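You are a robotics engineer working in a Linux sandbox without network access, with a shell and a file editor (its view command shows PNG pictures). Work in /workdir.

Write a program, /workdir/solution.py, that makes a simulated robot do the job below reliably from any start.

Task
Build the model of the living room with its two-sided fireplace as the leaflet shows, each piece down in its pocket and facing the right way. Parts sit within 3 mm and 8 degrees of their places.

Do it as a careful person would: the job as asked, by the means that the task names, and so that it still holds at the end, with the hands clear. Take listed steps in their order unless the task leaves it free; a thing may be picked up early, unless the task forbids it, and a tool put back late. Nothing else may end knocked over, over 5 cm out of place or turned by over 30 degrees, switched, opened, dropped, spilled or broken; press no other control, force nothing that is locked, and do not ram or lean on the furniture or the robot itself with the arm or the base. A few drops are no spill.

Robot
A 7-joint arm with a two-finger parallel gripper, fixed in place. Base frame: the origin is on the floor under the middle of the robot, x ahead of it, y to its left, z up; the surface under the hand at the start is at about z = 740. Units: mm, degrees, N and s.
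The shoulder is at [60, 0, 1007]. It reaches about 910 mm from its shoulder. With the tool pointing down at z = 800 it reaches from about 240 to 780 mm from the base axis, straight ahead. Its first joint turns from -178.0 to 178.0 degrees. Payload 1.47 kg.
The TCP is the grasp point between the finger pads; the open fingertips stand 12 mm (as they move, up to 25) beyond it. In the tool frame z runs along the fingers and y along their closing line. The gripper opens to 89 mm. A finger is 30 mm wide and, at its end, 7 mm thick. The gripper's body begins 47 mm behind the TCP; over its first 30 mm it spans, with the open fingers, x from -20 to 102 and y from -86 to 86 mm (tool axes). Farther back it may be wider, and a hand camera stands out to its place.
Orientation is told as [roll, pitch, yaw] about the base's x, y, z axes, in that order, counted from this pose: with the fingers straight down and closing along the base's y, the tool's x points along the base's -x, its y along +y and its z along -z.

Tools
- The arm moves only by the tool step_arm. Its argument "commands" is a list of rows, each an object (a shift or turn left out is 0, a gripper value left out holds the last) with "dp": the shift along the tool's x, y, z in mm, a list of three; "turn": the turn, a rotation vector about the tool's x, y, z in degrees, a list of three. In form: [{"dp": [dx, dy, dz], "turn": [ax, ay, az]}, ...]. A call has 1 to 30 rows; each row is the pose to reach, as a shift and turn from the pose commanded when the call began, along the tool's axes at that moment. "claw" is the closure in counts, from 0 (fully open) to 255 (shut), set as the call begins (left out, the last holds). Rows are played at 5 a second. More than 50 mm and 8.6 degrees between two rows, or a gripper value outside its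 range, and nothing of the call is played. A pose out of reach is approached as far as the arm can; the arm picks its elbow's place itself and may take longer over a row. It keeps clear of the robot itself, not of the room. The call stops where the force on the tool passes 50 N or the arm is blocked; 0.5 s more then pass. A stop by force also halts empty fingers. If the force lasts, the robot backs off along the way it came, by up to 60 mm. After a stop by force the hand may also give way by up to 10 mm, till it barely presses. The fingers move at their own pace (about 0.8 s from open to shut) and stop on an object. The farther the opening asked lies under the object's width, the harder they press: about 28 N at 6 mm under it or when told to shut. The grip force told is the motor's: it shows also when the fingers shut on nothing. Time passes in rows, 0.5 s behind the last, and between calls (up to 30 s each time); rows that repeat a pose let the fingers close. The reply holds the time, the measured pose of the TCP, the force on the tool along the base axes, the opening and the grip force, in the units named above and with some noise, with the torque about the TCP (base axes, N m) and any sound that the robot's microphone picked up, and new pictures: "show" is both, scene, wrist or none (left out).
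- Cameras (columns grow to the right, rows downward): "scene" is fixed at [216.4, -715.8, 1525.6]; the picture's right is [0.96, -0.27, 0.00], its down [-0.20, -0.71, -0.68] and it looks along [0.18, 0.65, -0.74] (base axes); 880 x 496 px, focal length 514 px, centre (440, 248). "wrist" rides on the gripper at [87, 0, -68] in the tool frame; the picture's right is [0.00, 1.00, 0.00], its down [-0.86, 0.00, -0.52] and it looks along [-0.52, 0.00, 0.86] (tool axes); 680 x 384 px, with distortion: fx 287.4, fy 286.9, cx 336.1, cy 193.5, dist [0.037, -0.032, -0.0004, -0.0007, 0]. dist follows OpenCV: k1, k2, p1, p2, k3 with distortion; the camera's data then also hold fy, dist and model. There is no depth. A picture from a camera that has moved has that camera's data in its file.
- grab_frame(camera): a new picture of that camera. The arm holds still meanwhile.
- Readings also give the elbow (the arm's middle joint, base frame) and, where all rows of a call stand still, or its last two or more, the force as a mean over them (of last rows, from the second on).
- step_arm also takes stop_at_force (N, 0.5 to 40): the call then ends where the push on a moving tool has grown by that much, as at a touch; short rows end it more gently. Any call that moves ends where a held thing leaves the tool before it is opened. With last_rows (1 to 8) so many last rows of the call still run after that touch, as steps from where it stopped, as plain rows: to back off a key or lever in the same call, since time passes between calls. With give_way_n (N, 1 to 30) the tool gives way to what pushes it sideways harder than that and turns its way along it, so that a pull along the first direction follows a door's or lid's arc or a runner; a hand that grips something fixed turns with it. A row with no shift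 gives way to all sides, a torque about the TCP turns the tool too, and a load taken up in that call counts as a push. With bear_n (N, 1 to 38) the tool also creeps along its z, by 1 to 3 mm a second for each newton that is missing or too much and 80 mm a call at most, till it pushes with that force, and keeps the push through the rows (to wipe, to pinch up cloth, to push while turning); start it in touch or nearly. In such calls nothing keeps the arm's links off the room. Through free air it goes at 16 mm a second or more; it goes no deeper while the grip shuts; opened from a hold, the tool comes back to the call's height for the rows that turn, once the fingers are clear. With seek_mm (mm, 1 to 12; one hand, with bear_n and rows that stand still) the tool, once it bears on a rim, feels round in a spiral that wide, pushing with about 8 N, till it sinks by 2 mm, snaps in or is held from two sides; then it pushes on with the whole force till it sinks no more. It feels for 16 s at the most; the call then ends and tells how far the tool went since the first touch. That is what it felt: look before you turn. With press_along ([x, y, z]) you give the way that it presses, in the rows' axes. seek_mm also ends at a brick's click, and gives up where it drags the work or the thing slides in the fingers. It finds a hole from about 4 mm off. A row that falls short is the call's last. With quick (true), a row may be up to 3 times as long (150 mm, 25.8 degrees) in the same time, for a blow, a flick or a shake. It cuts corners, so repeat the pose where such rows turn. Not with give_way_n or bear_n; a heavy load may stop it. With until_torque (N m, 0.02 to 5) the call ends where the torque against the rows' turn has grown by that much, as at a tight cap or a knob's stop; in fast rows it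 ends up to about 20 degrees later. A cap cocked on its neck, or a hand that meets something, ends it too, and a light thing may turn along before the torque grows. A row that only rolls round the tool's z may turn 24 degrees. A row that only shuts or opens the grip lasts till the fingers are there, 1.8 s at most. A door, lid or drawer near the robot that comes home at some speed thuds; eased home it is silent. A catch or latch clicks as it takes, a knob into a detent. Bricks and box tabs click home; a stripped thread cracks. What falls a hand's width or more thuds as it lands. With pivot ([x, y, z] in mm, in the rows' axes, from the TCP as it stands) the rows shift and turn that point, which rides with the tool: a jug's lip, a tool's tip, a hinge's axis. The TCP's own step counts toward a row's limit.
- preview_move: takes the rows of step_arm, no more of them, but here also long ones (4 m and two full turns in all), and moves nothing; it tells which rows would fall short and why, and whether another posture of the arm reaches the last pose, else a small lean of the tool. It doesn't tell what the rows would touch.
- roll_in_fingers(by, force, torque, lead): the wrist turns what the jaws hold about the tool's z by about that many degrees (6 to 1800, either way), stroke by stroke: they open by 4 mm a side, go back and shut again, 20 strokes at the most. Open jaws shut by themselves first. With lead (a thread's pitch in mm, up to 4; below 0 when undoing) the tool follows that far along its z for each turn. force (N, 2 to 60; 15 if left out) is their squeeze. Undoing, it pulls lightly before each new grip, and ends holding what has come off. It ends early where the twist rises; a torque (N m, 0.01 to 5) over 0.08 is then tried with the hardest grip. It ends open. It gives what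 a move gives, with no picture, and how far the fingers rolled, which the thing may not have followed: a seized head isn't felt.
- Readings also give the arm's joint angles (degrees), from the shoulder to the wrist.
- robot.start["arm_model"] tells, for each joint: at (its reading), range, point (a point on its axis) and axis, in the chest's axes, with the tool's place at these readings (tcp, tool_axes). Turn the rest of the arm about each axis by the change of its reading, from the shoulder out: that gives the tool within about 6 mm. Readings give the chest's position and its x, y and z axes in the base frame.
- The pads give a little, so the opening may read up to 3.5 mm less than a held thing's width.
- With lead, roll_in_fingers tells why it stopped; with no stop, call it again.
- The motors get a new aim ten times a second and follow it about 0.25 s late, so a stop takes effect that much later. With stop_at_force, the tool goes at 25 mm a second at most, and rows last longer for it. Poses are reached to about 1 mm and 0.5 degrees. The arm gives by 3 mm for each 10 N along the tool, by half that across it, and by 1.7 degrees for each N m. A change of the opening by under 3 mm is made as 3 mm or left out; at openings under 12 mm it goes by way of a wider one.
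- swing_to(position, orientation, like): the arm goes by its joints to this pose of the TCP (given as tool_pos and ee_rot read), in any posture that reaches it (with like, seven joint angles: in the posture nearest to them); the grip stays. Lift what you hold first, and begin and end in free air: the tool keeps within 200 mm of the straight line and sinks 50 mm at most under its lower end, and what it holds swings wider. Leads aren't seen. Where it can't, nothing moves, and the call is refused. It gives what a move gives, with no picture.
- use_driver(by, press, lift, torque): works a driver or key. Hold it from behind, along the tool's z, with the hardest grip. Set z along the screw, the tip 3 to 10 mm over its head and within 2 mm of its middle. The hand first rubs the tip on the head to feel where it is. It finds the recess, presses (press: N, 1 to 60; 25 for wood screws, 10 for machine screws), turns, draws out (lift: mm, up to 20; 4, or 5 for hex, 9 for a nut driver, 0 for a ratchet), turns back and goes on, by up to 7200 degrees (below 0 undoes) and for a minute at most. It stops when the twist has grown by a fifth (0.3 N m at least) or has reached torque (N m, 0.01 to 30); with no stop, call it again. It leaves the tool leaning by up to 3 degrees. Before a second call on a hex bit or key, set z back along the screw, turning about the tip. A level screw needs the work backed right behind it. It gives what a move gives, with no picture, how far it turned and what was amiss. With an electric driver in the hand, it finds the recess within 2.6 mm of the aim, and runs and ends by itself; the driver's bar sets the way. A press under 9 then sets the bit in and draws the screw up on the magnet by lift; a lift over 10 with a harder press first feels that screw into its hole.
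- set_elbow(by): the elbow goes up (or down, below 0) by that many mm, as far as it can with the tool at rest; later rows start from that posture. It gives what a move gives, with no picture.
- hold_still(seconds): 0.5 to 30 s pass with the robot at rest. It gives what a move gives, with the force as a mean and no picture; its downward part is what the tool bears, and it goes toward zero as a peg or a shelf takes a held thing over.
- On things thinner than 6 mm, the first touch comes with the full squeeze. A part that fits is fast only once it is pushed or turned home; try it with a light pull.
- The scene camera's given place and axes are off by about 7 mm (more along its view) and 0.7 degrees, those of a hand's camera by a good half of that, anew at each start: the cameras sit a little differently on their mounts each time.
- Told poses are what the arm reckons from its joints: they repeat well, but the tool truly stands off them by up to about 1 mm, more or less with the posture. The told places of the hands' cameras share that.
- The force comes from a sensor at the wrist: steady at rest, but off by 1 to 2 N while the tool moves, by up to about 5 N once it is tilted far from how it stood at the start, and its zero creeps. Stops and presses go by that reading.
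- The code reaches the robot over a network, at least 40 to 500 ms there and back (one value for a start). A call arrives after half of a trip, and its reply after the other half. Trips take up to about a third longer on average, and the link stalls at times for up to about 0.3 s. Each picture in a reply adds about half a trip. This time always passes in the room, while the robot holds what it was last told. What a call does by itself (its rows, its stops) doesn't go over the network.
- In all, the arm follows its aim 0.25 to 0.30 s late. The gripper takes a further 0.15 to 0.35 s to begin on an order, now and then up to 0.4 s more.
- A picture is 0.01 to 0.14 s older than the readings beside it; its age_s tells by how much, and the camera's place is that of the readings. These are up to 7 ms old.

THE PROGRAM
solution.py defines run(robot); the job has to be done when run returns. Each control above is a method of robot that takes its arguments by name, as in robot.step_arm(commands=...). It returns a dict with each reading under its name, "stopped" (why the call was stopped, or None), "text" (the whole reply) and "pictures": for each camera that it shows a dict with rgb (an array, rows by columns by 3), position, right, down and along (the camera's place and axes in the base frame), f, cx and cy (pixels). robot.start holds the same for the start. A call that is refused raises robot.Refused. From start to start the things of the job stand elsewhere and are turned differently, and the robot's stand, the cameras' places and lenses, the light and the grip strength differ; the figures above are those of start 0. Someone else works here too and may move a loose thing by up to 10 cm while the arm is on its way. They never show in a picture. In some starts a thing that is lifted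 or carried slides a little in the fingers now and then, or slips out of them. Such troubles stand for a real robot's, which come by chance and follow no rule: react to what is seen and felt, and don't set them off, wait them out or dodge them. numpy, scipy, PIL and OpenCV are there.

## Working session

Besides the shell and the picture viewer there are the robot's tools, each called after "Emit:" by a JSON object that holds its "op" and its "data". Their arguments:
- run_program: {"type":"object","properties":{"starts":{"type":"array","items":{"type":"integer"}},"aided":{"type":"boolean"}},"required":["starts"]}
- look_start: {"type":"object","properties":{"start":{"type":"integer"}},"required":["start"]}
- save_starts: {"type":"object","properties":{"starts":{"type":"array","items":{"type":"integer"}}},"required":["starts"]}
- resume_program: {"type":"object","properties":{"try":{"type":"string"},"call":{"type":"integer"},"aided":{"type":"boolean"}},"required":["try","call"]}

Start 0 reads:
time_s: 0.0
tool_pos: [383.3, 165.6, 1031.9]
ee_rot: [0.1, 0.0, -0.1]
force: [0.0, 0.0, 0.0]
ft_torque: [0.0, 0.0, 0.0]
gripper_width: 88.8
grip_force: 0.0
joint angles: [61.7, -26.1, -28.5, 128.0, -12.5, 75.6, -141.1]
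elbow: [40.1, -89.2, 1290.1]
chest position: [0.0, -0.1, 1007.2]
chest axes: [[1.0, 0.0, 0.0], [0.0, 1.0, 0.0], [0.0, 0.0, 1.0]]
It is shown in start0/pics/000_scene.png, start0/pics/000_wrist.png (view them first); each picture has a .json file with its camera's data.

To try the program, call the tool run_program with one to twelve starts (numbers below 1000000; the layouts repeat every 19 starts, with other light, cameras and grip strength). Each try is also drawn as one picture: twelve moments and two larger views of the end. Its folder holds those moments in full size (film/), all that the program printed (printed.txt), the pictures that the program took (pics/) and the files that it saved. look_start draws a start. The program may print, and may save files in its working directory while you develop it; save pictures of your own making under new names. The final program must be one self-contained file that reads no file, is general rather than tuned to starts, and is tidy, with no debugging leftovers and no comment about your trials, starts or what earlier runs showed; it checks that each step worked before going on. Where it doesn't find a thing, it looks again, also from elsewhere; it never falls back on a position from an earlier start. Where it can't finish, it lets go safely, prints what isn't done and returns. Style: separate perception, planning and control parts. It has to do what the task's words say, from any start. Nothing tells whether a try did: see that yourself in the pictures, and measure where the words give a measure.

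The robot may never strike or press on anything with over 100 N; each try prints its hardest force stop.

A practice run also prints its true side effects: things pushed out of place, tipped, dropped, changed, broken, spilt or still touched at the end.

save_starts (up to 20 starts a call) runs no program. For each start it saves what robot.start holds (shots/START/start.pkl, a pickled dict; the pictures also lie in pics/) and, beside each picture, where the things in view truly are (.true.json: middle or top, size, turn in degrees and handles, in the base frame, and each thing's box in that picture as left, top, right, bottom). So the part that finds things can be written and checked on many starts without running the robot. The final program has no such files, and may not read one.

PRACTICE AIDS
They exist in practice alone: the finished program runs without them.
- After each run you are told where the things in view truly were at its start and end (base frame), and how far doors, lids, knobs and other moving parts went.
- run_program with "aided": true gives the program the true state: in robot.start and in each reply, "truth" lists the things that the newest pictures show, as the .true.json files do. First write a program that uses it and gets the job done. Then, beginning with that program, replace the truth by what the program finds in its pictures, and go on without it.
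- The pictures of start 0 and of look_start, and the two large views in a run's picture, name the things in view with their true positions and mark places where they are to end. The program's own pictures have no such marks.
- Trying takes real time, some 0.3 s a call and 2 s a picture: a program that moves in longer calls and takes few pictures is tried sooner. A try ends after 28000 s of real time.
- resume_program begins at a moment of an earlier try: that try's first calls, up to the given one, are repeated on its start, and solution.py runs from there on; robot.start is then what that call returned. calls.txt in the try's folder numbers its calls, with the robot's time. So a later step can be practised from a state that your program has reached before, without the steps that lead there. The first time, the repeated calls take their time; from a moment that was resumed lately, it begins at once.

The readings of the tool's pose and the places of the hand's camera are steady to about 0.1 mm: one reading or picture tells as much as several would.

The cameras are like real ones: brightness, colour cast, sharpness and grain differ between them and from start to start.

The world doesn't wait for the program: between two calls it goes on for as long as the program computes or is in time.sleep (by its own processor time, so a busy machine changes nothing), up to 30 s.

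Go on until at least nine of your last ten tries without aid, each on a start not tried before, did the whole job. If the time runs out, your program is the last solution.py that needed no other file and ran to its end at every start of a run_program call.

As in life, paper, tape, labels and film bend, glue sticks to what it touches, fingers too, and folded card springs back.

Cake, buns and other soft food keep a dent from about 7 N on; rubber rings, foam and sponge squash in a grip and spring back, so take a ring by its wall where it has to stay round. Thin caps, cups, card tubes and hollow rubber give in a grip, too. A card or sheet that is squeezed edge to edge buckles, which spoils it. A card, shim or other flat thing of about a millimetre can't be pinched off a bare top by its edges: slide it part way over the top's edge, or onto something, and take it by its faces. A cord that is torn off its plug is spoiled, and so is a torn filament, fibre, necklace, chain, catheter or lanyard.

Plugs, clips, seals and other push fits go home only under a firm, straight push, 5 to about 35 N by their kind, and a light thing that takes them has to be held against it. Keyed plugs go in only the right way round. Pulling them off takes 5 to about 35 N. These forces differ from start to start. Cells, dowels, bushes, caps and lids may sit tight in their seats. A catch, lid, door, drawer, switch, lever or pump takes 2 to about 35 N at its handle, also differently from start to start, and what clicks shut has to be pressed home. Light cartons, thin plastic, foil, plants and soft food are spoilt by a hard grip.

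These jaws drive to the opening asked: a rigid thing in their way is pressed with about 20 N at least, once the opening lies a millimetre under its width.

```bash
cd /workdir; ls -laR . | head -50; cat start0/pics/*.json; nproc; free -g; python3 -c "import cv2, scipy, numpy, sys; print(cv2.__version__, scipy.__version__, numpy.__version__, sys.version)"; pip list 2>/dev/null
```

```text
.:
total 16
drwxr-xr-x  4 agent agent 4096 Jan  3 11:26 .
drwxr-xr-x 22 root  root  4096 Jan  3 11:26 ..
drwxr-xr-x  2 agent agent 4096 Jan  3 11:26 pics
drwxr-xr-x  3 agent agent 4096 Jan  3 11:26 start0

./pics:
total 8
drwxr-xr-x 2 agent agent 4096 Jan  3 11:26 .
drwxr-xr-x 4 agent agent 4096 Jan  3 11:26 ..

./start0:
total 12
drwxr-xr-x 3 agent agent 4096 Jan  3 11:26 .
drwxr-xr-x 4 agent agent 4096 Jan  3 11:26 ..
drwxr-xr-x 2 agent agent 4096 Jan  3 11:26 pics

./start0/pics:
total 988
drwxr-xr-x 2 agent agent   4096 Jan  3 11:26 .
drwxr-xr-x 3 agent agent   4096 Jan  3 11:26 ..
-rw-r--r-- 1 agent agent    196 Jan  1  1970 000_scene.json
-rw-r--r-- 1 agent agent 656248 Jan  1  1970 000_scene.png
-rw-r--r-- 1 agent agent    270 Jan  1  1970 000_wrist.json
-rw-r--r-- 1 agent agent 333614 Jan  1  1970 000_wrist.png
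{"position": [216.4, -715.8, 1525.6], "right": [0.963, -0.2695, 0.0], "down": [-0.1982, -0.7082, -0.6776], "along": [0.1826, 0.6526, -0.7354], "f": 513.5, "cx": 440.0, "cy": 248.0, "age_s": 0.081}{"position": [296.7, 165.1, 1099.9], "right": [-0.0005, 1.0, 0.0008], "down": [0.8559, 0.0001, 0.5172], "along": [0.5172, 0.001, -0.8559], "f": 287.4, "cx": 336.1, "cy": 193.5, "fy": 286.9, "dist": [0.037, -0.032, -0.0004, -0.0007, 0], "model": "radial", "age_s": 0.088}2
               total        used        free      shared  buff/cache   available
Mem:               3           0           3           0           0           3
Swap:              0           0           0
4.12.0 1.16.1 2.3.5 3.13.15 (main, Aug  5 2026, 12:25:43) [GCC 15.3.0]
```

View /workdir/start0/pics/000_scene.png

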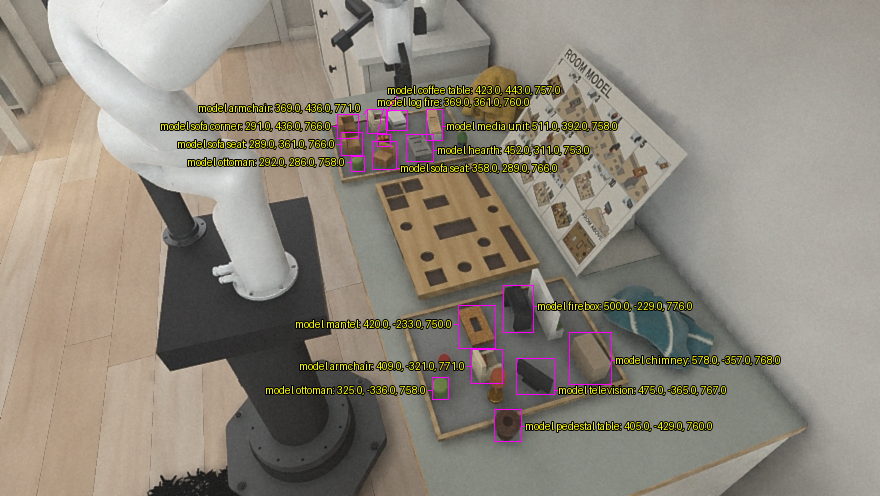

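View /workdir/start0/pics/000_wrist.png

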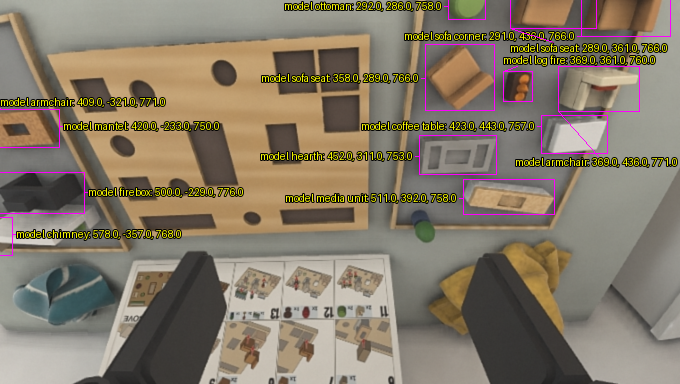

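Emit:
{"op": "save_starts", "data": {"starts": [0,1,2,3,4,5,6,7,8,9,10,11,12,13,14,15,16,17,18]}}

```text
shots/0: start.pkl, pics/000_scene.true.json, pics/000_wrist.true.json
shots/1: start.pkl, pics/000_scene.true.json, pics/000_wrist.true.json
shots/2: start.pkl, pics/000_scene.true.json, pics/000_wrist.true.json
shots/3: start.pkl, pics/000_scene.true.json, pics/000_wrist.true.json
shots/4: start.pkl, pics/000_scene.true.json, pics/000_wrist.true.json
shots/5: start.pkl, pics/000_scene.true.json, pics/000_wrist.true.json
shots/6: start.pkl, pics/000_scene.true.json, pics/000_wrist.true.json
shots/7: start.pkl, pics/000_scene.true.json, pics/000_wrist.true.json
shots/8: start.pkl, pics/000_scene.true.json, pics/000_wrist.true.json
shots/9: start.pkl, pics/000_scene.true.json, pics/000_wrist.true.json
shots/10: start.pkl, pics/000_scene.true.json, pics/000_wrist.true.json
shots/11: start.pkl, pics/000_scene.true.json, pics/000_wrist.true.json
shots/12: start.pkl, pics/000_scene.true.json, pics/000_wrist.true.json
shots/13: start.pkl, pics/000_scene.true.json, pics/000_wrist.true.json
shots/14: start.pkl, pics/000_scene.true.json, pics/000_wrist.true.json
shots/15: start.pkl, pics/000_scene.true.json, pics/000_wrist.true.json
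shots/16: start.pkl, pics/000_scene.true.json, pics/000_wrist.true.json
shots/17: start.pkl, pics/000_scene.true.json, pics/000_wrist.true.json
shots/18: start.pkl, pics/000_scene.true.json, pics/000_wrist.true.json
```

Emit:
{"op": "look_start", "data": {"start": 1}}

```text
time_s: 0.0
tool_pos: [373.1, 273.8, 1089.4]
ee_rot: [0.0, 0.0, 0.0]
force: [0.0, 0.0, 0.0]
ft_torque: [0.0, 0.0, 0.0]
gripper_width: 88.8
grip_force: 0.1
joint angles: [44.4, -12.1, -2.8, 109.6, -0.6, 82.4, -138.3]
elbow: [54.9, -9.1, 1304.1]
chest position: [-0.2, -0.2, 1007.2]
chest axes: [[1.0, 0.0001, 0.0], [-0.0001, 1.0, 0.0], [0.0, 0.0, 1.0]]
pictures: runs/002_start1/pics/000_scene.png, runs/002_start1/pics/000_wrist.png
```

```bash
cd /workdir; cat shots/0/pics/000_scene.true.json; echo; cat shots/0/pics/000_wrist.true.json; ls shots/0/pics; python3 -c "
import pickle
d=pickle.load(open('shots/0/start.pkl','rb'))
for k,v in d.items():
    if k!='pictures': print(k,repr(v))
for k,v in d['pictures'].items():
    print(k,{a:(b if a!='rgb' else b.shape) for a,b in v.items()})
"
```

```text
{"time_s": 0.0, "things": [{"name": "model hearth", "centre": [452.0, 311.0, 753.0], "size": [44.0, 84.0, 16.0], "yaw": 2.0, "tilt": 0, "foot_top_z": [745.0, 761.0], "box": [406, 134, 433, 161]}, {"name": "model log fire", "centre": [369.0, 361.0, 760.0], "size": [18.0, 28.0, 30.0], "yaw": -86.0, "tilt": 0, "foot_top_z": [745.0, 775.0], "box": [377, 134, 390, 146]}, {"name": "model firebox", "centre": [500.0, -229.0, 776.0], "size": [30.0, 68.0, 63.0], "yaw": -2.0, "tilt": 0, "foot_top_z": [745.0, 808.0], "box": [503, 285, 533, 332]}, {"name": "model mantel", "centre": [420.0, -233.0, 750.0], "size": [42.0, 78.0, 10.0], "yaw": 2.0, "tilt": 0, "foot_top_z": [745.0, 755.0], "box": [458, 305, 495, 348]}, {"name":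 "model chimney", "centre": [578.0, -357.0, 768.0], "size": [32.0, 64.0, 46.0], "yaw": 4.0, "tilt": 0, "foot_top_z": [745.0, 791.0], "box": [569, 332, 611, 384]}, {"name": "model sofa corner", "centre": [291.0, 436.0, 766.0], "size": [42.0, 42.0, 42.0], "yaw": -87.0, "tilt": 0, "foot_top_z": [745.0, 787.0], "box": [337, 114, 358, 138]}, {"name": "model sofa seat", "centre": [289.0, 361.0, 766.0], "size": [42.0, 42.0, 42.0], "yaw": -93.0, "tilt": 0, "foot_top_z": [745.0, 787.0], "box": [341, 132, 362, 155]}, {"name": "model sofa seat", "centre": [358.0, 289.0, 766.0], "size": [42.0, 42.0, 42.0], "yaw": 134.0, "tilt": 0, "foot_top_z": [745.0, 787.0], "box": [372, 141, 396, 169]}, {"name": "model coffee table", "centre": [423.0, 443.0, 757.0], "size": [36.0, 52.0, 24.0], "yaw": -174.0, "tilt": 0, "foot_top_z": [745.0, 769.0], "box": [387, 110, 407, 130]}, {"name": "model media unit", "centre": [511.0, 392.0, 758.0], "size": [104.0, 26.0, 26.0], "yaw": -97.0, "tilt": 0, "foot_top_z": [745.0, 771.0], "box": [426, 109, 442, 140]}, {"name": "model television", "centre": [475.0, -365.0, 767.0], "size": [64.0, 16.0, 45.0], "yaw": 125.0, "tilt": 0, "foot_top_z": [745.0, 790.0], "box": [516, 358, 554, 394]}, {"name": "model ottoman", "centre": [292.0, 286.0, 758.0], "size": [27.0, 27.0, 26.0], "yaw": -90.0, "tilt": 0, "foot_top_z": [745.0, 770.0], "box": [351, 156, 364, 171]}, {"name": "model ottoman", "centre": [325.0, -336.0, 758.0], "size": [27.0, 27.0, 26.0], "yaw": -115.0, "tilt": 0, "foot_top_z": [745.0, 770.0], "box": [432, 377, 448, 399]}, {"name": "model armchair", "centre": [369.0, 436.0, 771.0], "size": [36.0, 38.0, 52.0], "yaw": -85.0, "tilt": 0, "foot_top_z": [745.0, 797.0], "box": [367, 109, 386, 133]}, {"name": "model armchair", "centre": [409.0, -321.0, 771.0], "size":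 [36.0, 38.0, 52.0], "yaw": -83.0, "tilt": 0, "foot_top_z": [745.0, 797.0], "box": [471, 349, 502, 383]}, {"name": "model pedestal table", "centre": [405.0, -429.0, 760.0], "size": [40.0, 40.0, 40.0], "yaw": -32.0, "tilt": 0, "foot_top_z": [740.0, 780.0], "box": [494, 409, 521, 441]}]}
{"time_s": 0.0, "things": [{"name": "model hearth", "centre": [452.0, 311.0, 753.0], "size": [44.0, 84.0, 16.0], "yaw": 2.0, "tilt": 0, "foot_top_z": [745.0, 761.0], "box": [419, 135, 496, 174]}, {"name": "model log fire", "centre": [369.0, 361.0, 760.0], "size": [18.0, 28.0, 30.0], "yaw": -86.0, "tilt": 0, "foot_top_z": [745.0, 775.0], "box": [503, 71, 532, 101]}, {"name": "model firebox", "centre": [500.0, -229.0, 776.0], "size": [30.0, 68.0, 63.0], "yaw": -2.0, "tilt": 0, "foot_top_z": [745.0, 808.0], "box": [-2, 172, 84, 213]}, {"name": "model mantel", "centre": [420.0, -233.0, 750.0], "size": [42.0, 78.0, 10.0], "yaw": 2.0, "tilt": 0, "foot_top_z": [745.0, 755.0], "box": [-19, 109, 59, 147]}, {"name": "model chimney", "centre": [578.0, -357.0, 768.0], "size": [32.0, 64.0, 46.0], "yaw": 4.0, "tilt": 0, "foot_top_z": [745.0, 791.0], "box": [-29, 217, 12, 255]}, {"name": "model sofa corner", "centre": [291.0, 436.0, 766.0], "size": [42.0, 42.0, 42.0], "yaw": -87.0, "tilt": 0, "foot_top_z": [745.0, 787.0], "box": [581, -18, 670, 36]}, {"name": "model sofa seat", "centre": [289.0, 361.0, 766.0], "size": [42.0, 42.0, 42.0], "yaw": -93.0, "tilt": 0, "foot_top_z": [745.0, 787.0], "box": [510, -21, 596, 28]}, {"name": "model sofa seat", "centre": [358.0, 289.0, 766.0], "size": [42.0, 42.0, 42.0], "yaw": 134.0, "tilt": 0, "foot_top_z": [745.0, 787.0], "box": [425, 44, 494, 110]}, {"name": "model coffee table", "centre": [423.0, 443.0, 757.0], "size": [36.0, 52.0, 24.0], "yaw": -174.0, "tilt": 0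, "foot_top_z": [745.0, 769.0], "box": [541, 115, 607, 153]}, {"name": "model media unit", "centre": [511.0, 392.0, 758.0], "size": [104.0, 26.0, 26.0], "yaw": -97.0, "tilt": 0, "foot_top_z": [745.0, 771.0], "box": [463, 179, 554, 214]}, {"name": "model television", "centre": [475.0, -365.0, 767.0], "size": [64.0, 16.0, 45.0], "yaw": 125.0, "tilt": 0, "foot_top_z": [745.0, 790.0]}, {"name": "model ottoman", "centre": [292.0, 286.0, 758.0], "size": [27.0, 27.0, 26.0], "yaw": -90.0, "tilt": 0, "foot_top_z": [745.0, 770.0], "box": [448, -16, 485, 19]}, {"name": "model ottoman", "centre": [325.0, -336.0, 758.0], "size": [27.0, 27.0, 26.0], "yaw": -115.0, "tilt": 0, "foot_top_z": [745.0, 770.0]}, {"name": "model armchair", "centre": [369.0, 436.0, 771.0], "size": [36.0, 38.0, 52.0], "yaw": -85.0, "tilt": 0, "foot_top_z": [745.0, 797.0], "box": [558, 66, 639, 111]}, {"name": "model armchair", "centre": [409.0, -321.0, 771.0], "size": [36.0, 38.0, 52.0], "yaw": -83.0, "tilt": 0, "foot_top_z": [745.0, 797.0], "box": [-28, 119, -20, 137]}, {"name": "model pedestal table", "centre": [405.0, -429.0, 760.0], "size": [40.0, 40.0, 40.0], "yaw": -32.0, "tilt": 0, "foot_top_z": [740.0, 780.0]}]}000_scene.json
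000_scene.png
000_scene.true.json
000_wrist.json
000_wrist.png
000_wrist.true.json
stopped None
text 'time_s: 0.0\ntool_pos: [383.3, 165.6, 1031.9]\nee_rot: [0.1, 0.0, -0.1]\nforce: [0.0, 0.0, 0.0]\nft_torque: [0.0, 0.0, 0.0]\ngripper_width: 88.8\ngrip_force: 0.0\njoint angles: [61.7, -26.1, -28.5, 128.0, -12.5, 75.6, -141.1]\nelbow: [40.1, -89.2, 1290.1]\nchest position: [0.0, -0.1, 1007.2]\nchest axes: [[1.0, 0.0, 0.0], [0.0, 1.0, 0.0], [0.0, 0.0, 1.0]]'
time_s 0.0
tool_pos [383.3, 165.6, 1031.9]
ee_rot [0.1, 0.0, -0.1]
force [0.0, 0.0, 0.0]
ft_torque [0.0, 0.0, 0.0]
gripper_width 88.8
grip_force 0.0
joint angles [61.7, -26.1, -28.5, 128.0, -12.5, 75.6, -141.1]
elbow [40.1, -89.2, 1290.1]
chest position [0.0, -0.1, 1007.2]
chest axes [[1.0, 0.0, 0.0], [0.0, 1.0, 0.0], [0.0, 0.0, 1.0]]
arm_model {'at': [61.68, -26.15, -28.52, 128.04, -12.5, 75.59, -141.1], 'range': [[-175.0, 175.0], [-116.0, 118.0], [-175.0, 175.0], [-3.0, 181.0], [-175.0, 175.0], [-95.0, 178.0], [-175.0, 175.0]], 'point': [[60.0, 0.0, 0.0], [60.0, 0.0, 0.0], [-1.3, -113.7, 263.0], [40.5, -89.1, 283.3], [324.1, 117.6, 271.7], [324.1, 117.6, 271.7], [383.3, 165.4, 174.7]], 'axis': [[0.0, 0.0, 1.0], [-0.8803, 0.4744, 0.0], [-0.2091, -0.388, 0.8977], [-0.5702, 0.7941, 0.2104], [0.7545, 0.6076, -0.2481], [-0.627, 0.779, 0.0008], [0.0001, 0.0012, -1.0]], 'slides': [False, False, False, False, False, False, False], 'tcp': [383.3, 165.6, 24.9], 'tool_axes': [[-1.0, 0.0012, -0.0001], [0.0012, 1.0, 0.0012], [0.0001, 0.0012, -1.0]]}
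scene {'position': array([ 216.4, -715.8, 1525.6]), 'right': array([ 0.963 , -0.2695,  0.    ]), 'down': array([-0.1982, -0.7082, -0.6776]), 'along': array([ 0.1826,  0.6526, -0.7354]), 'f': 513.5, 'cx': 440.0, 'cy': 248.0, 'age_s': 0.081, 'rgb': (496, 880, 3)}
wrist {'position': array([ 296.7,  165.1, 1099.9]), 'right': array([-5.e-04,  1.e+00,  8.e-04]), 'down': array([8.559e-01, 1.000e-04, 5.172e-01]), 'along': array([ 0.5172,  0.001 , -0.8559]), 'f': 287.4, 'cx': 336.1, 'cy': 193.5, 'fy': 286.9, 'dist': array([ 0.037 , -0.032 , -0.0004, -0.0007,  0.    ]), 'model': 'radial', 'age_s': 0.088, 'rgb': (384, 680, 3)}
```

View /workdir/runs/002_start1/pics/000_scene.png

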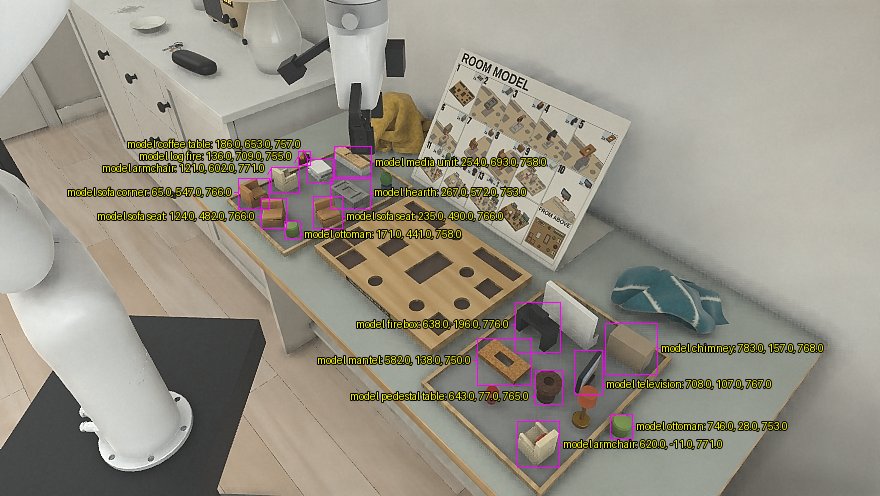

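View /workdir/runs/002_start1/pics/000_wrist.png

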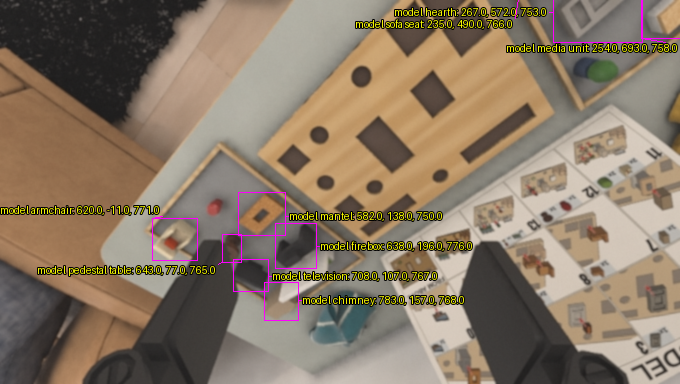

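```bash
cd /workdir; mkdir -p v; cat > mont.py <<'E'
import sys, cv2, numpy as np
def mont(files, out, cols=2, scale=1.0, labels=None):
    ims=[cv2.imread(f) if isinstance(f,str) else f for f in files]
    h=max(i.shape[0] for i in ims); w=max(i.shape[1] for i in ims)
    rows=(len(ims)+cols-1)//cols
    M=np.zeros((rows*h,cols*w,3),np.uint8)
    for k,i in enumerate(ims):
        i=i.copy()
        cv2.putText(i,str(labels[k] if labels else k),(3,16),0,0.55,(0,0,255),2)
        M[k//cols*h:k//cols*h+i.shape[0],k%cols*w:k%cols*w+i.shape[1]]=i
    if scale!=1: M=cv2.resize(M,None,fx=scale,fy=scale,interpolation=cv2.INTER_CUBIC if scale>1 else cv2.INTER_AREA)
    cv2.imwrite(out,M)
E
python3 -c "
from mont import *
mont([f'shots/{i}/pics/000_scene.png' for i in range(0,6)],'v/a.png',2,labels=list(range(0,6)))
mont([f'shots/{i}/pics/000_scene.png' for i in range(6,12)],'v/b.png',2,labels=list(range(6,12)))
mont([f'shots/{i}/pics/000_scene.png' for i in range(12,19)],'v/c.png',2,labels=list(range(12,19)))
mont([f'shots/{i}/pics/000_wrist.png' for i in range(0,19)],'v/d.png',4,0.7)
"
```

```text
(no output)
```

View /workdir/v/a.png

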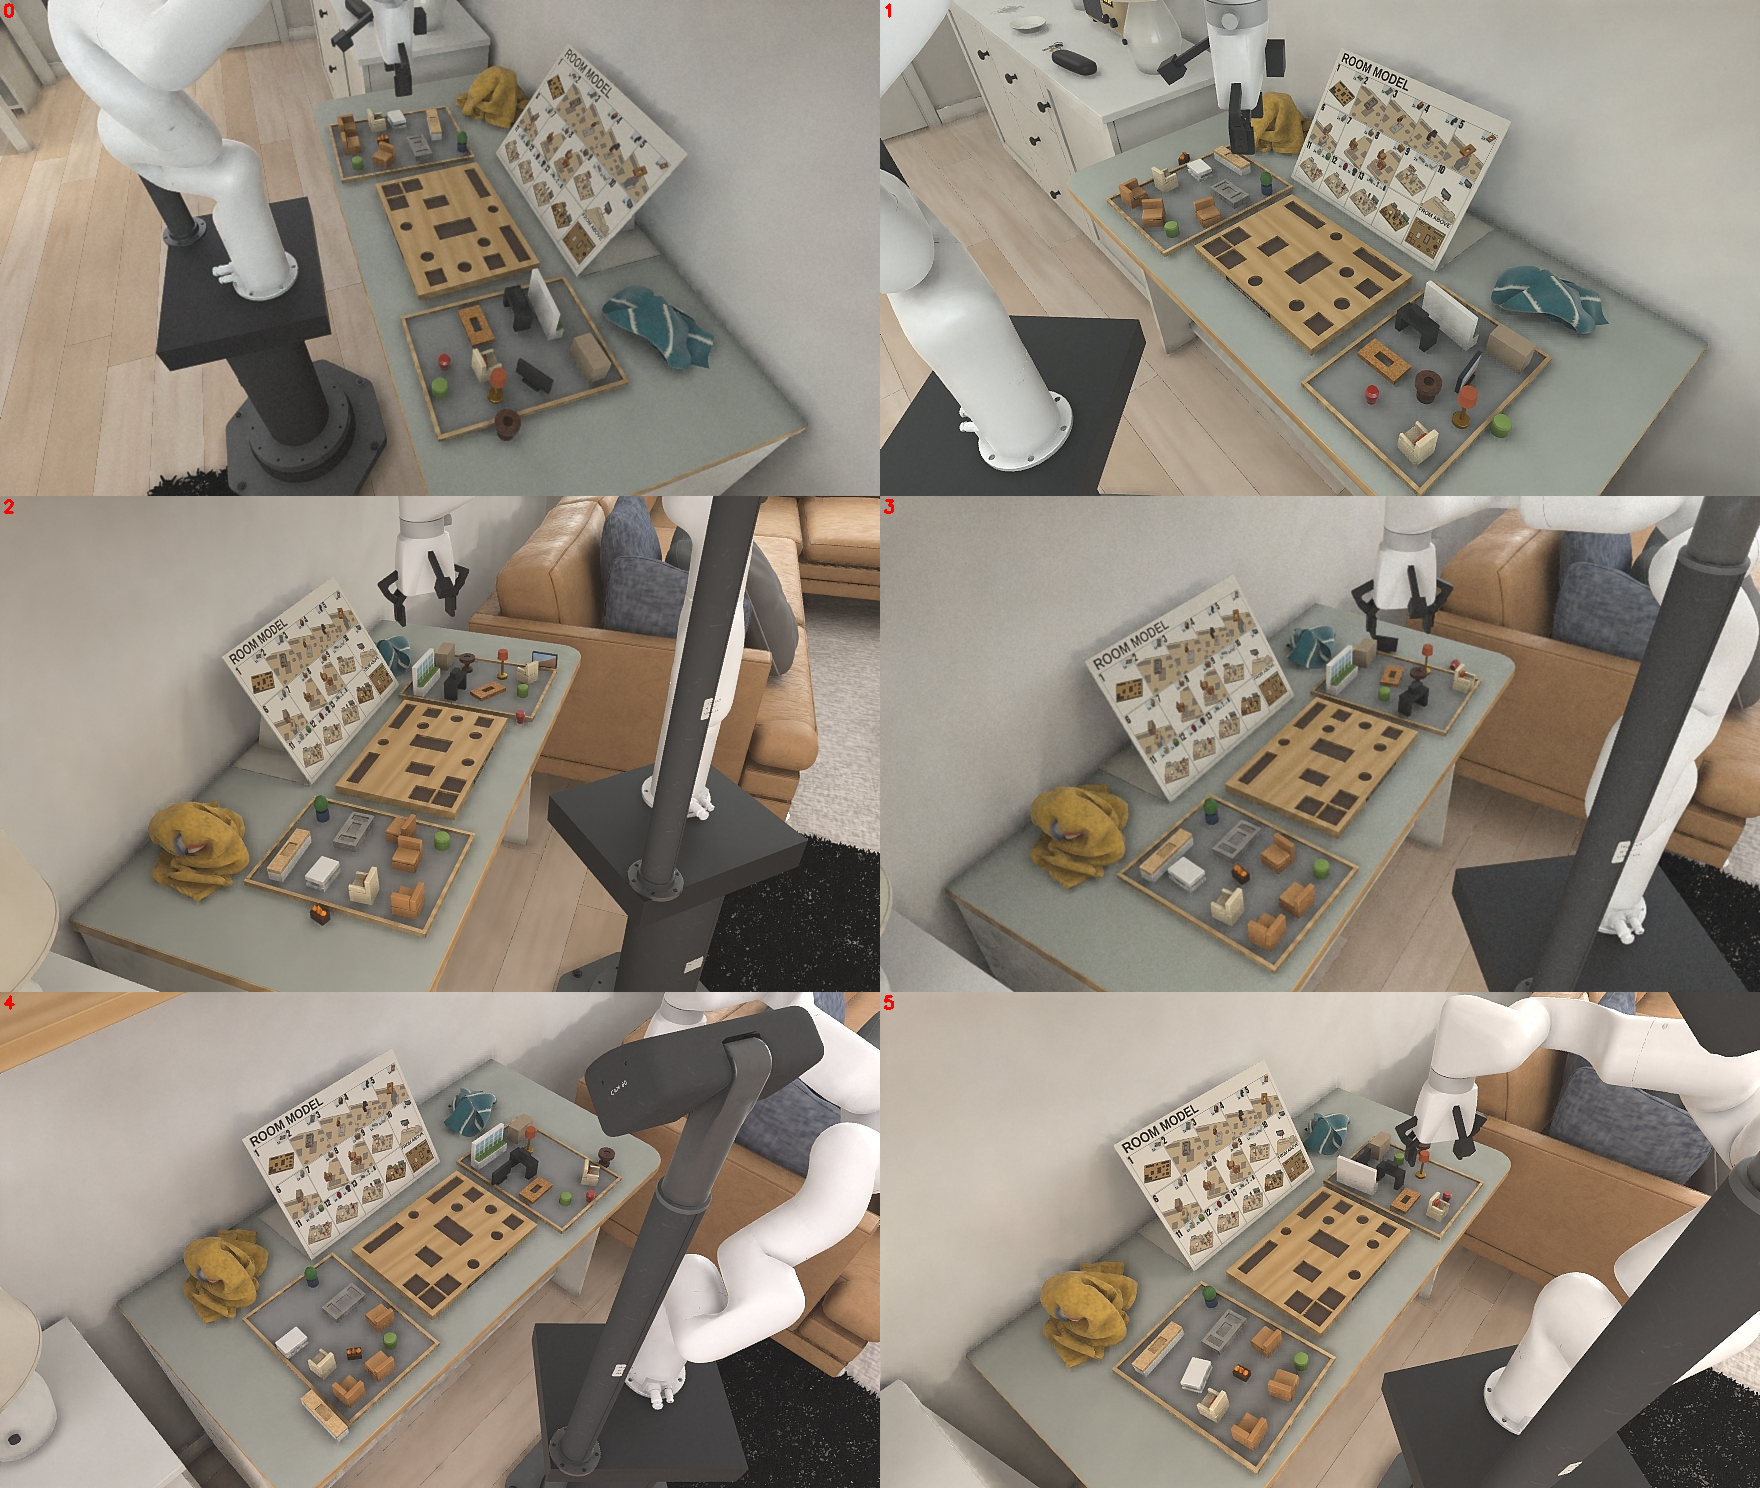

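View /workdir/v/d.png

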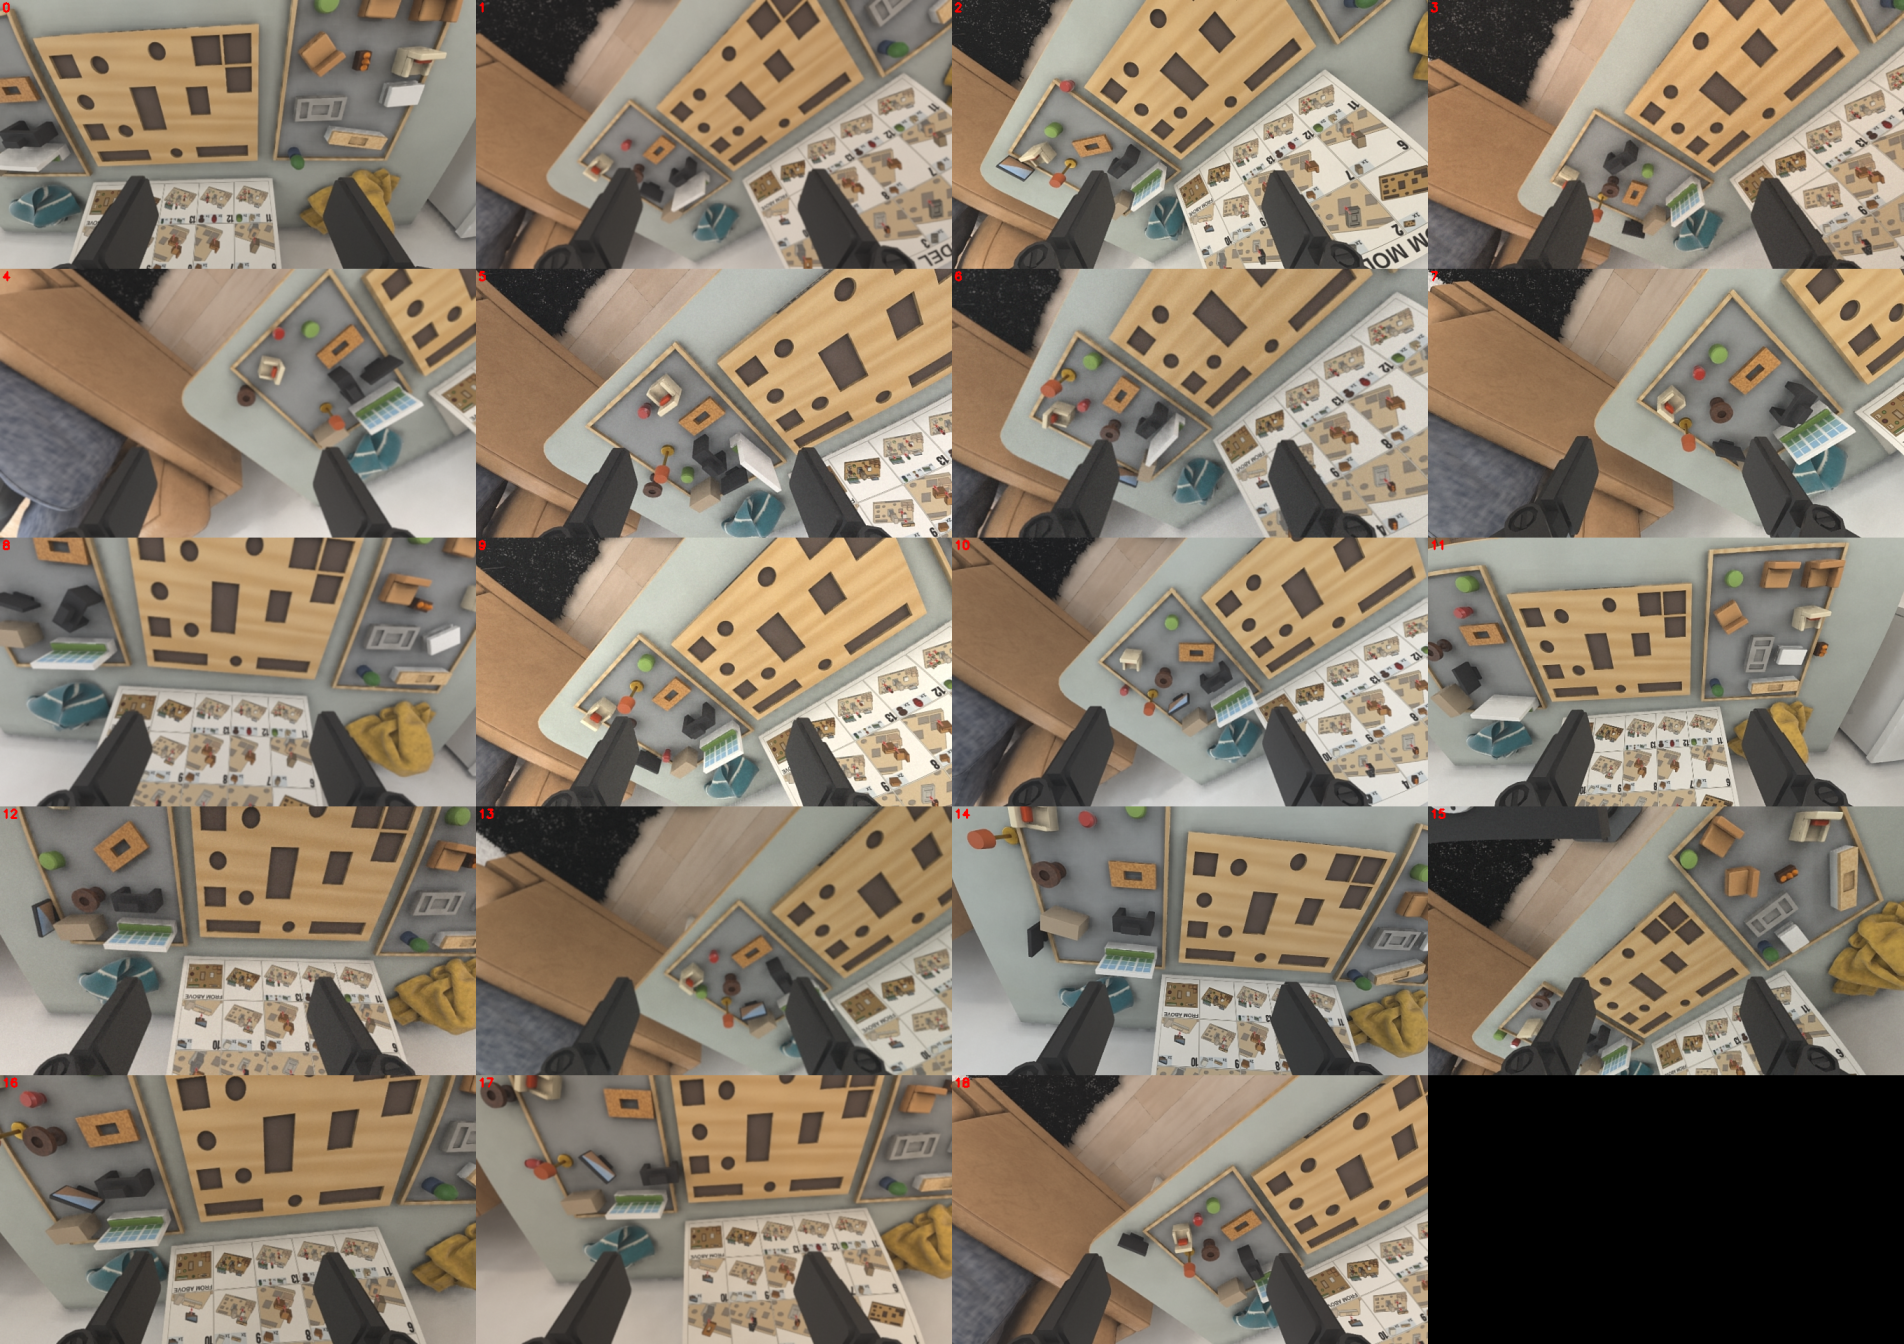

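```bash
cd /workdir; python3 -c "
import json,pickle,collections
import numpy as np
D=collections.defaultdict(list)
for i in range(19):
    d=pickle.load(open(f'shots/{i}/start.pkl','rb'))
    th=json.load(open(f'shots/{i}/pics/000_scene.true.json'))['things']
    s=d['pictures']['scene'];w=d['pictures']['wrist']
    print(i,len(th),d['tool_pos'],d['joint angles'],d['chest position'],s['position'],s['f'],w['f'],w['rgb'].shape,s['rgb'].shape, np.round(w['position']-d['tool_pos'],1),w['along'])
    for t in th: D[t['name']].append((i,t['centre'],t['yaw'],t['tilt'],t['size']))
for k,v in D.items():
    print(k,len(v),set(tuple(x[4]) for x in v),set(x[3] for x in v), sorted(set(x[1][2] for x in v)))
    print('   r',[int(np.hypot(*x[1][:2])) for x in v])
"
```

```text
0 16 [383.3, 165.6, 1031.9] [61.7, -26.1, -28.5, 128.0, -12.5, 75.6, -141.1] [0.0, -0.1, 1007.2] [ 216.4 -715.8 1525.6] 513.5 287.4 (384, 680, 3) (496, 880, 3) [-86.6  -0.5  68. ] [ 0.5172  0.001  -0.8559]
1 16 [373.1, 273.8, 1089.4] [44.4, -12.1, -2.8, 109.6, -0.6, 82.4, -138.3] [-0.2, -0.2, 1007.2] [ 495.4 -430.7 1489. ] 568.1 287.4 (384, 680, 3) (496, 880, 3) [-86.8  -0.5  68. ] [ 5.17e-01 -4.00e-04 -8.56e-01]
2 16 [384.8, 369.8, 1062.7] [48.2, 2.5, 0.5, 98.3, 0.0, 79.2, -131.3] [0.0, 0.0, 1007.1] [-706.3  783.2 1582.9] 681.4 287.4 (384, 680, 3) (496, 880, 3) [-86.7  -0.2  67.9] [ 5.186e-01 -4.000e-04 -8.551e-01]
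3 16 [446.4, 268.8, 1056.2] [34.4, -1.8, 0.3, 104.3, 0.2, 77.5, -145.0] [-0.1, -0.1, 1007.0] [-577.1  558.3 1636.4] 681.4 287.4 (384, 680, 3) (496, 880, 3) [-86.5  -0.4  68.2] [ 0.5161 -0.0014 -0.8566]
4 16 [506.7, -22.4, 1082.1] [89.2, -34.1, -69.4, 102.8, -31.7, 90.6, -156.7] [0.1, -0.1, 1007.1] [-552.4  409.6 1880.4] 645.8 287.4 (384, 680, 3) (496, 880, 3) [-86.4  -0.4  68. ] [ 0.5157 -0.0021 -0.8568]
5 16 [460.5, 44.1, 985.2] [89.0, -44.3, -65.2, 125.0, -40.1, 80.3, -140.0] [-0.1, 0.1, 1007.1] [-217.2  425.3 1555.3] 487.5 287.4 (384, 680, 3) (496, 880, 3) [-86.4  -0.5  68. ] [ 0.5168 -0.002  -0.8561]
6 16 [407.3, 344.9, 1044.1] [43.2, 2.0, 1.6, 101.9, -0.1, 76.2, -135.3] [0.0, 0.1, 1006.9] [-476.8  296.8 1515. ] 571.8 287.4 (384, 680, 3) (496, 880, 3) [-86.6  -0.8  68. ] [ 5.175e-01  3.000e-04 -8.558e-01]
7 16 [461.4, 34.3, 1007.9] [88.9, -45.9, -63.2, 122.0, -40.1, 84.6, -140.6] [0.0, -0.2, 1007.1] [-436.9  619.2 1486.4] 499.7 287.4 (384, 680, 3) (496, 880, 3) [-86.6  -0.1  67.9] [ 5.165e-01 -1.000e-04 -8.563e-01]
8 16 [439.6, -145.4, 1047.0] [-45.8, -15.4, 21.8, 118.6, 5.8, 75.8, 153.9] [-0.1, -0.1, 1007.0] [-311.  -757.2 1897. ] 681.4 287.4 (384, 680, 3) (496, 880, 3) [-86.7  -0.2  67.5] [ 5.173e-01 -8.000e-04 -8.559e-01]
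9 16 [375.1, 174.8, 1016.9] [64.4, -26.8, -29.6, 130.7, -13.4, 73.4, -138.6] [0.0, -0.2, 1007.0] [-764.5  483.7 1624.1] 681.4 287.4 (384, 680, 3) (496, 880, 3) [-86.5  -0.6  68. ] [ 5.167e-01  5.000e-04 -8.562e-01]
10 16 [384.4, 124.8, 1091.5] [74.5, -34.9, -37.9, 119.7, -20.5, 89.1, -137.8] [-0.2, -0.1, 1006.8] [-466.5  371.8 1514. ] 552.8 287.4 (384, 680, 3) (496, 880, 3) [-86.6  -0.7  68.2] [ 5.163e-01  6.000e-04 -8.564e-01]
11 16 [375.9, 110.2, 1083.0] [66.9, -35.8, -33.8, 123.3, -19.0, 87.7, -140.8] [-0.0, -0.2, 1007.1] [  32.6  533.2 1638.7] 588.0 287.4 (384, 680, 3) (496, 880, 3) [-86.7  -0.2  67.9] [ 5.174e-01  1.000e-04 -8.558e-01]
12 16 [455.7, -81.5, 1043.6] [-96.1, -44.5, 60.7, 116.7, 37.7, 89.2, 135.2] [-0.2, -0.1, 1006.9] [ 197.8  797.8 1390.9] 568.0 287.4 (384, 680, 3) (496, 880, 3) [-86.7   0.   68.2] [ 0.5189 -0.0015 -0.8548]
13 16 [378.0, 101.9, 1037.7] [67.0, -37.6, -37.0, 130.9, -21.8, 81.5, -140.4] [-0.1, -0.2, 1006.9] [-507.   451.1 1892.7] 666.8 287.4 (384, 680, 3) (496, 880, 3) [-86.4   0.   68. ] [ 0.5166 -0.0012 -0.8563]
14 16 [389.1, -250.7, 1048.0] [-38.5, -12.8, 1.1, 117.1, 0.2, 75.6, 142.5] [0.2, 0.1, 1007.2] [ 105.4  666.7 1455.9] 619.5 287.4 (384, 680, 3) (496, 880, 3) [-86.5  -0.2  67.7] [ 5.174e-01 -3.000e-04 -8.557e-01]
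15 16 [226.7, 317.1, 1031.4] [63.2, -23.4, -0.8, 129.2, -0.4, 74.3, -117.5] [-0.1, 0.0, 1006.9] [ 520.8 -564.5 1500.3] 533.0 287.4 (384, 680, 3) (496, 880, 3) [-86.9  -0.5  67.9] [ 0.516  -0.001  -0.8566]
16 16 [458.8, -63.9, 1003.8] [-95.8, -49.6, 63.9, 121.9, 43.3, 86.6, 134.0] [-0.1, 0.1, 1007.0] [ 123.2 -760.6 1391.7] 541.2 287.4 (384, 680, 3) (496, 880, 3) [-86.8  -0.3  68.2] [ 0.5182  0.001  -0.8552]
17 16 [474.7, -210.8, 1083.7] [-27.3, -2.6, 0.3, 100.7, 0.1, 81.8, 152.9] [0.0, -0.1, 1007.0] [  18.5 -641.7 1674.2] 611.5 287.4 (384, 680, 3) (496, 880, 3) [-86.5  -0.6  67.8] [ 0.5183  0.0011 -0.8551]
18 16 [455.1, -85.5, 1048.0] [-96.9, -44.4, 60.5, 116.0, 37.5, 89.8, 134.5] [-0.2, -0.1, 1007.1] [ 731.9 -470.2 1581.2] 453.5 287.4 (384, 680, 3) (496, 880, 3) [-86.7  -0.4  67.9] [ 0.5168  0.0015 -0.8562]
model hearth 19 {(44.0, 84.0, 16.0)} {0} [753.0]
   r [548, 631, 628, 640, 641, 578, 635, 608, 514, 586, 608, 575, 584, 642, 540, 591, 522, 516, 598]
model log fire 19 {(18.0, 28.0, 30.0)} {0} [755.0, 760.0]
   r [516, 721, 701, 610, 583, 515, 575, 558, 469, 533, 584, 652, 534, 596, 502, 566, 506, 432, 560]
model firebox 19 {(30.0, 68.0, 63.0)} {0, 5} [774.0, 776.0]
   r [549, 667, 629, 649, 638, 662, 631, 621, 597, 613, 581, 614, 550, 636, 585, 665, 560, 620, 720]
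model mantel 19 {(42.0, 78.0, 10.0)} {0} [750.0]
   r [480, 598, 577, 779, 561, 582, 561, 541, 538, 547, 515, 507, 487, 565, 520, 578, 496, 546, 624]
model chimney 19 {(32.0, 64.0, 46.0)} {0} [768.0]
   r [679, 798, 757, 872, 758, 783, 752, 740, 723, 748, 707, 713, 657, 779, 672, 800, 696, 769, 825]
model sofa corner 19 {(42.0, 42.0, 42.0)} {0} [761.0, 766.0]
   r [524, 550, 565, 549, 579, 479, 636, 552, 440, 501, 563, 502, 545, 585, 478, 503, 495, 429, 503]
model sofa seat 38 {(42.0, 42.0, 42.0)} {0} [766.0]
   r [462, 460, 497, 543, 540, 545, 508, 559, 529, 557, 435, 494, 544, 550, 500, 524, 391, 429, 458, 500, 508, 539, 448, 461, 487, 502, 533, 557, 654, 469, 432, 498, 434, 441, 364, 431, 481, 496]
model coffee table 19 {(36.0, 52.0, 24.0)} {0} [757.0]
   r [612, 678, 684, 697, 709, 592, 691, 668, 551, 647, 673, 615, 651, 700, 576, 661, 593, 558, 636]
model media unit 19 {(104.0, 26.0, 26.0)} {0} [753.0, 758.0]
   r [644, 738, 739, 743, 622, 678, 746, 721, 621, 691, 723, 668, 700, 753, 634, 660, 624, 619, 700]
model television 19 {(64.0, 16.0, 45.0)} {0, 5} [762.0, 764.0, 767.0]
   r [599, 716, 610, 897, 626, 738, 777, 698, 664, 743, 637, 620, 681, 726, 750, 732, 625, 675, 695]
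model ottoman 38 {(27.0, 27.0, 26.0)} {0} [753.0, 758.0]
   r [408, 467, 472, 746, 475, 518, 480, 712, 520, 508, 417, 730, 482, 476, 456, 488, 356, 508, 413, 465, 484, 433, 404, 415, 447, 571, 482, 648, 407, 437, 404, 665, 397, 427, 345, 514, 437, 570]
model armchair 38 {(36.0, 38.0, 52.0)} {0} [771.0]
   r [571, 519, 614, 620, 624, 572, 615, 690, 637, 570, 546, 525, 630, 566, 609, 562, 500, 629, 590, 580, 617, 508, 557, 539, 583, 476, 625, 592, 536, 559, 552, 612, 562, 536, 512, 617, 569, 648]
model pedestal table 19 {(40.0, 40.0, 40.0)} {0} [760.0, 765.0]
   r [589, 647, 694, 726, 629, 760, 625, 590, 567, 625, 554, 583, 591, 626, 611, 496, 553, 691, 678]
```

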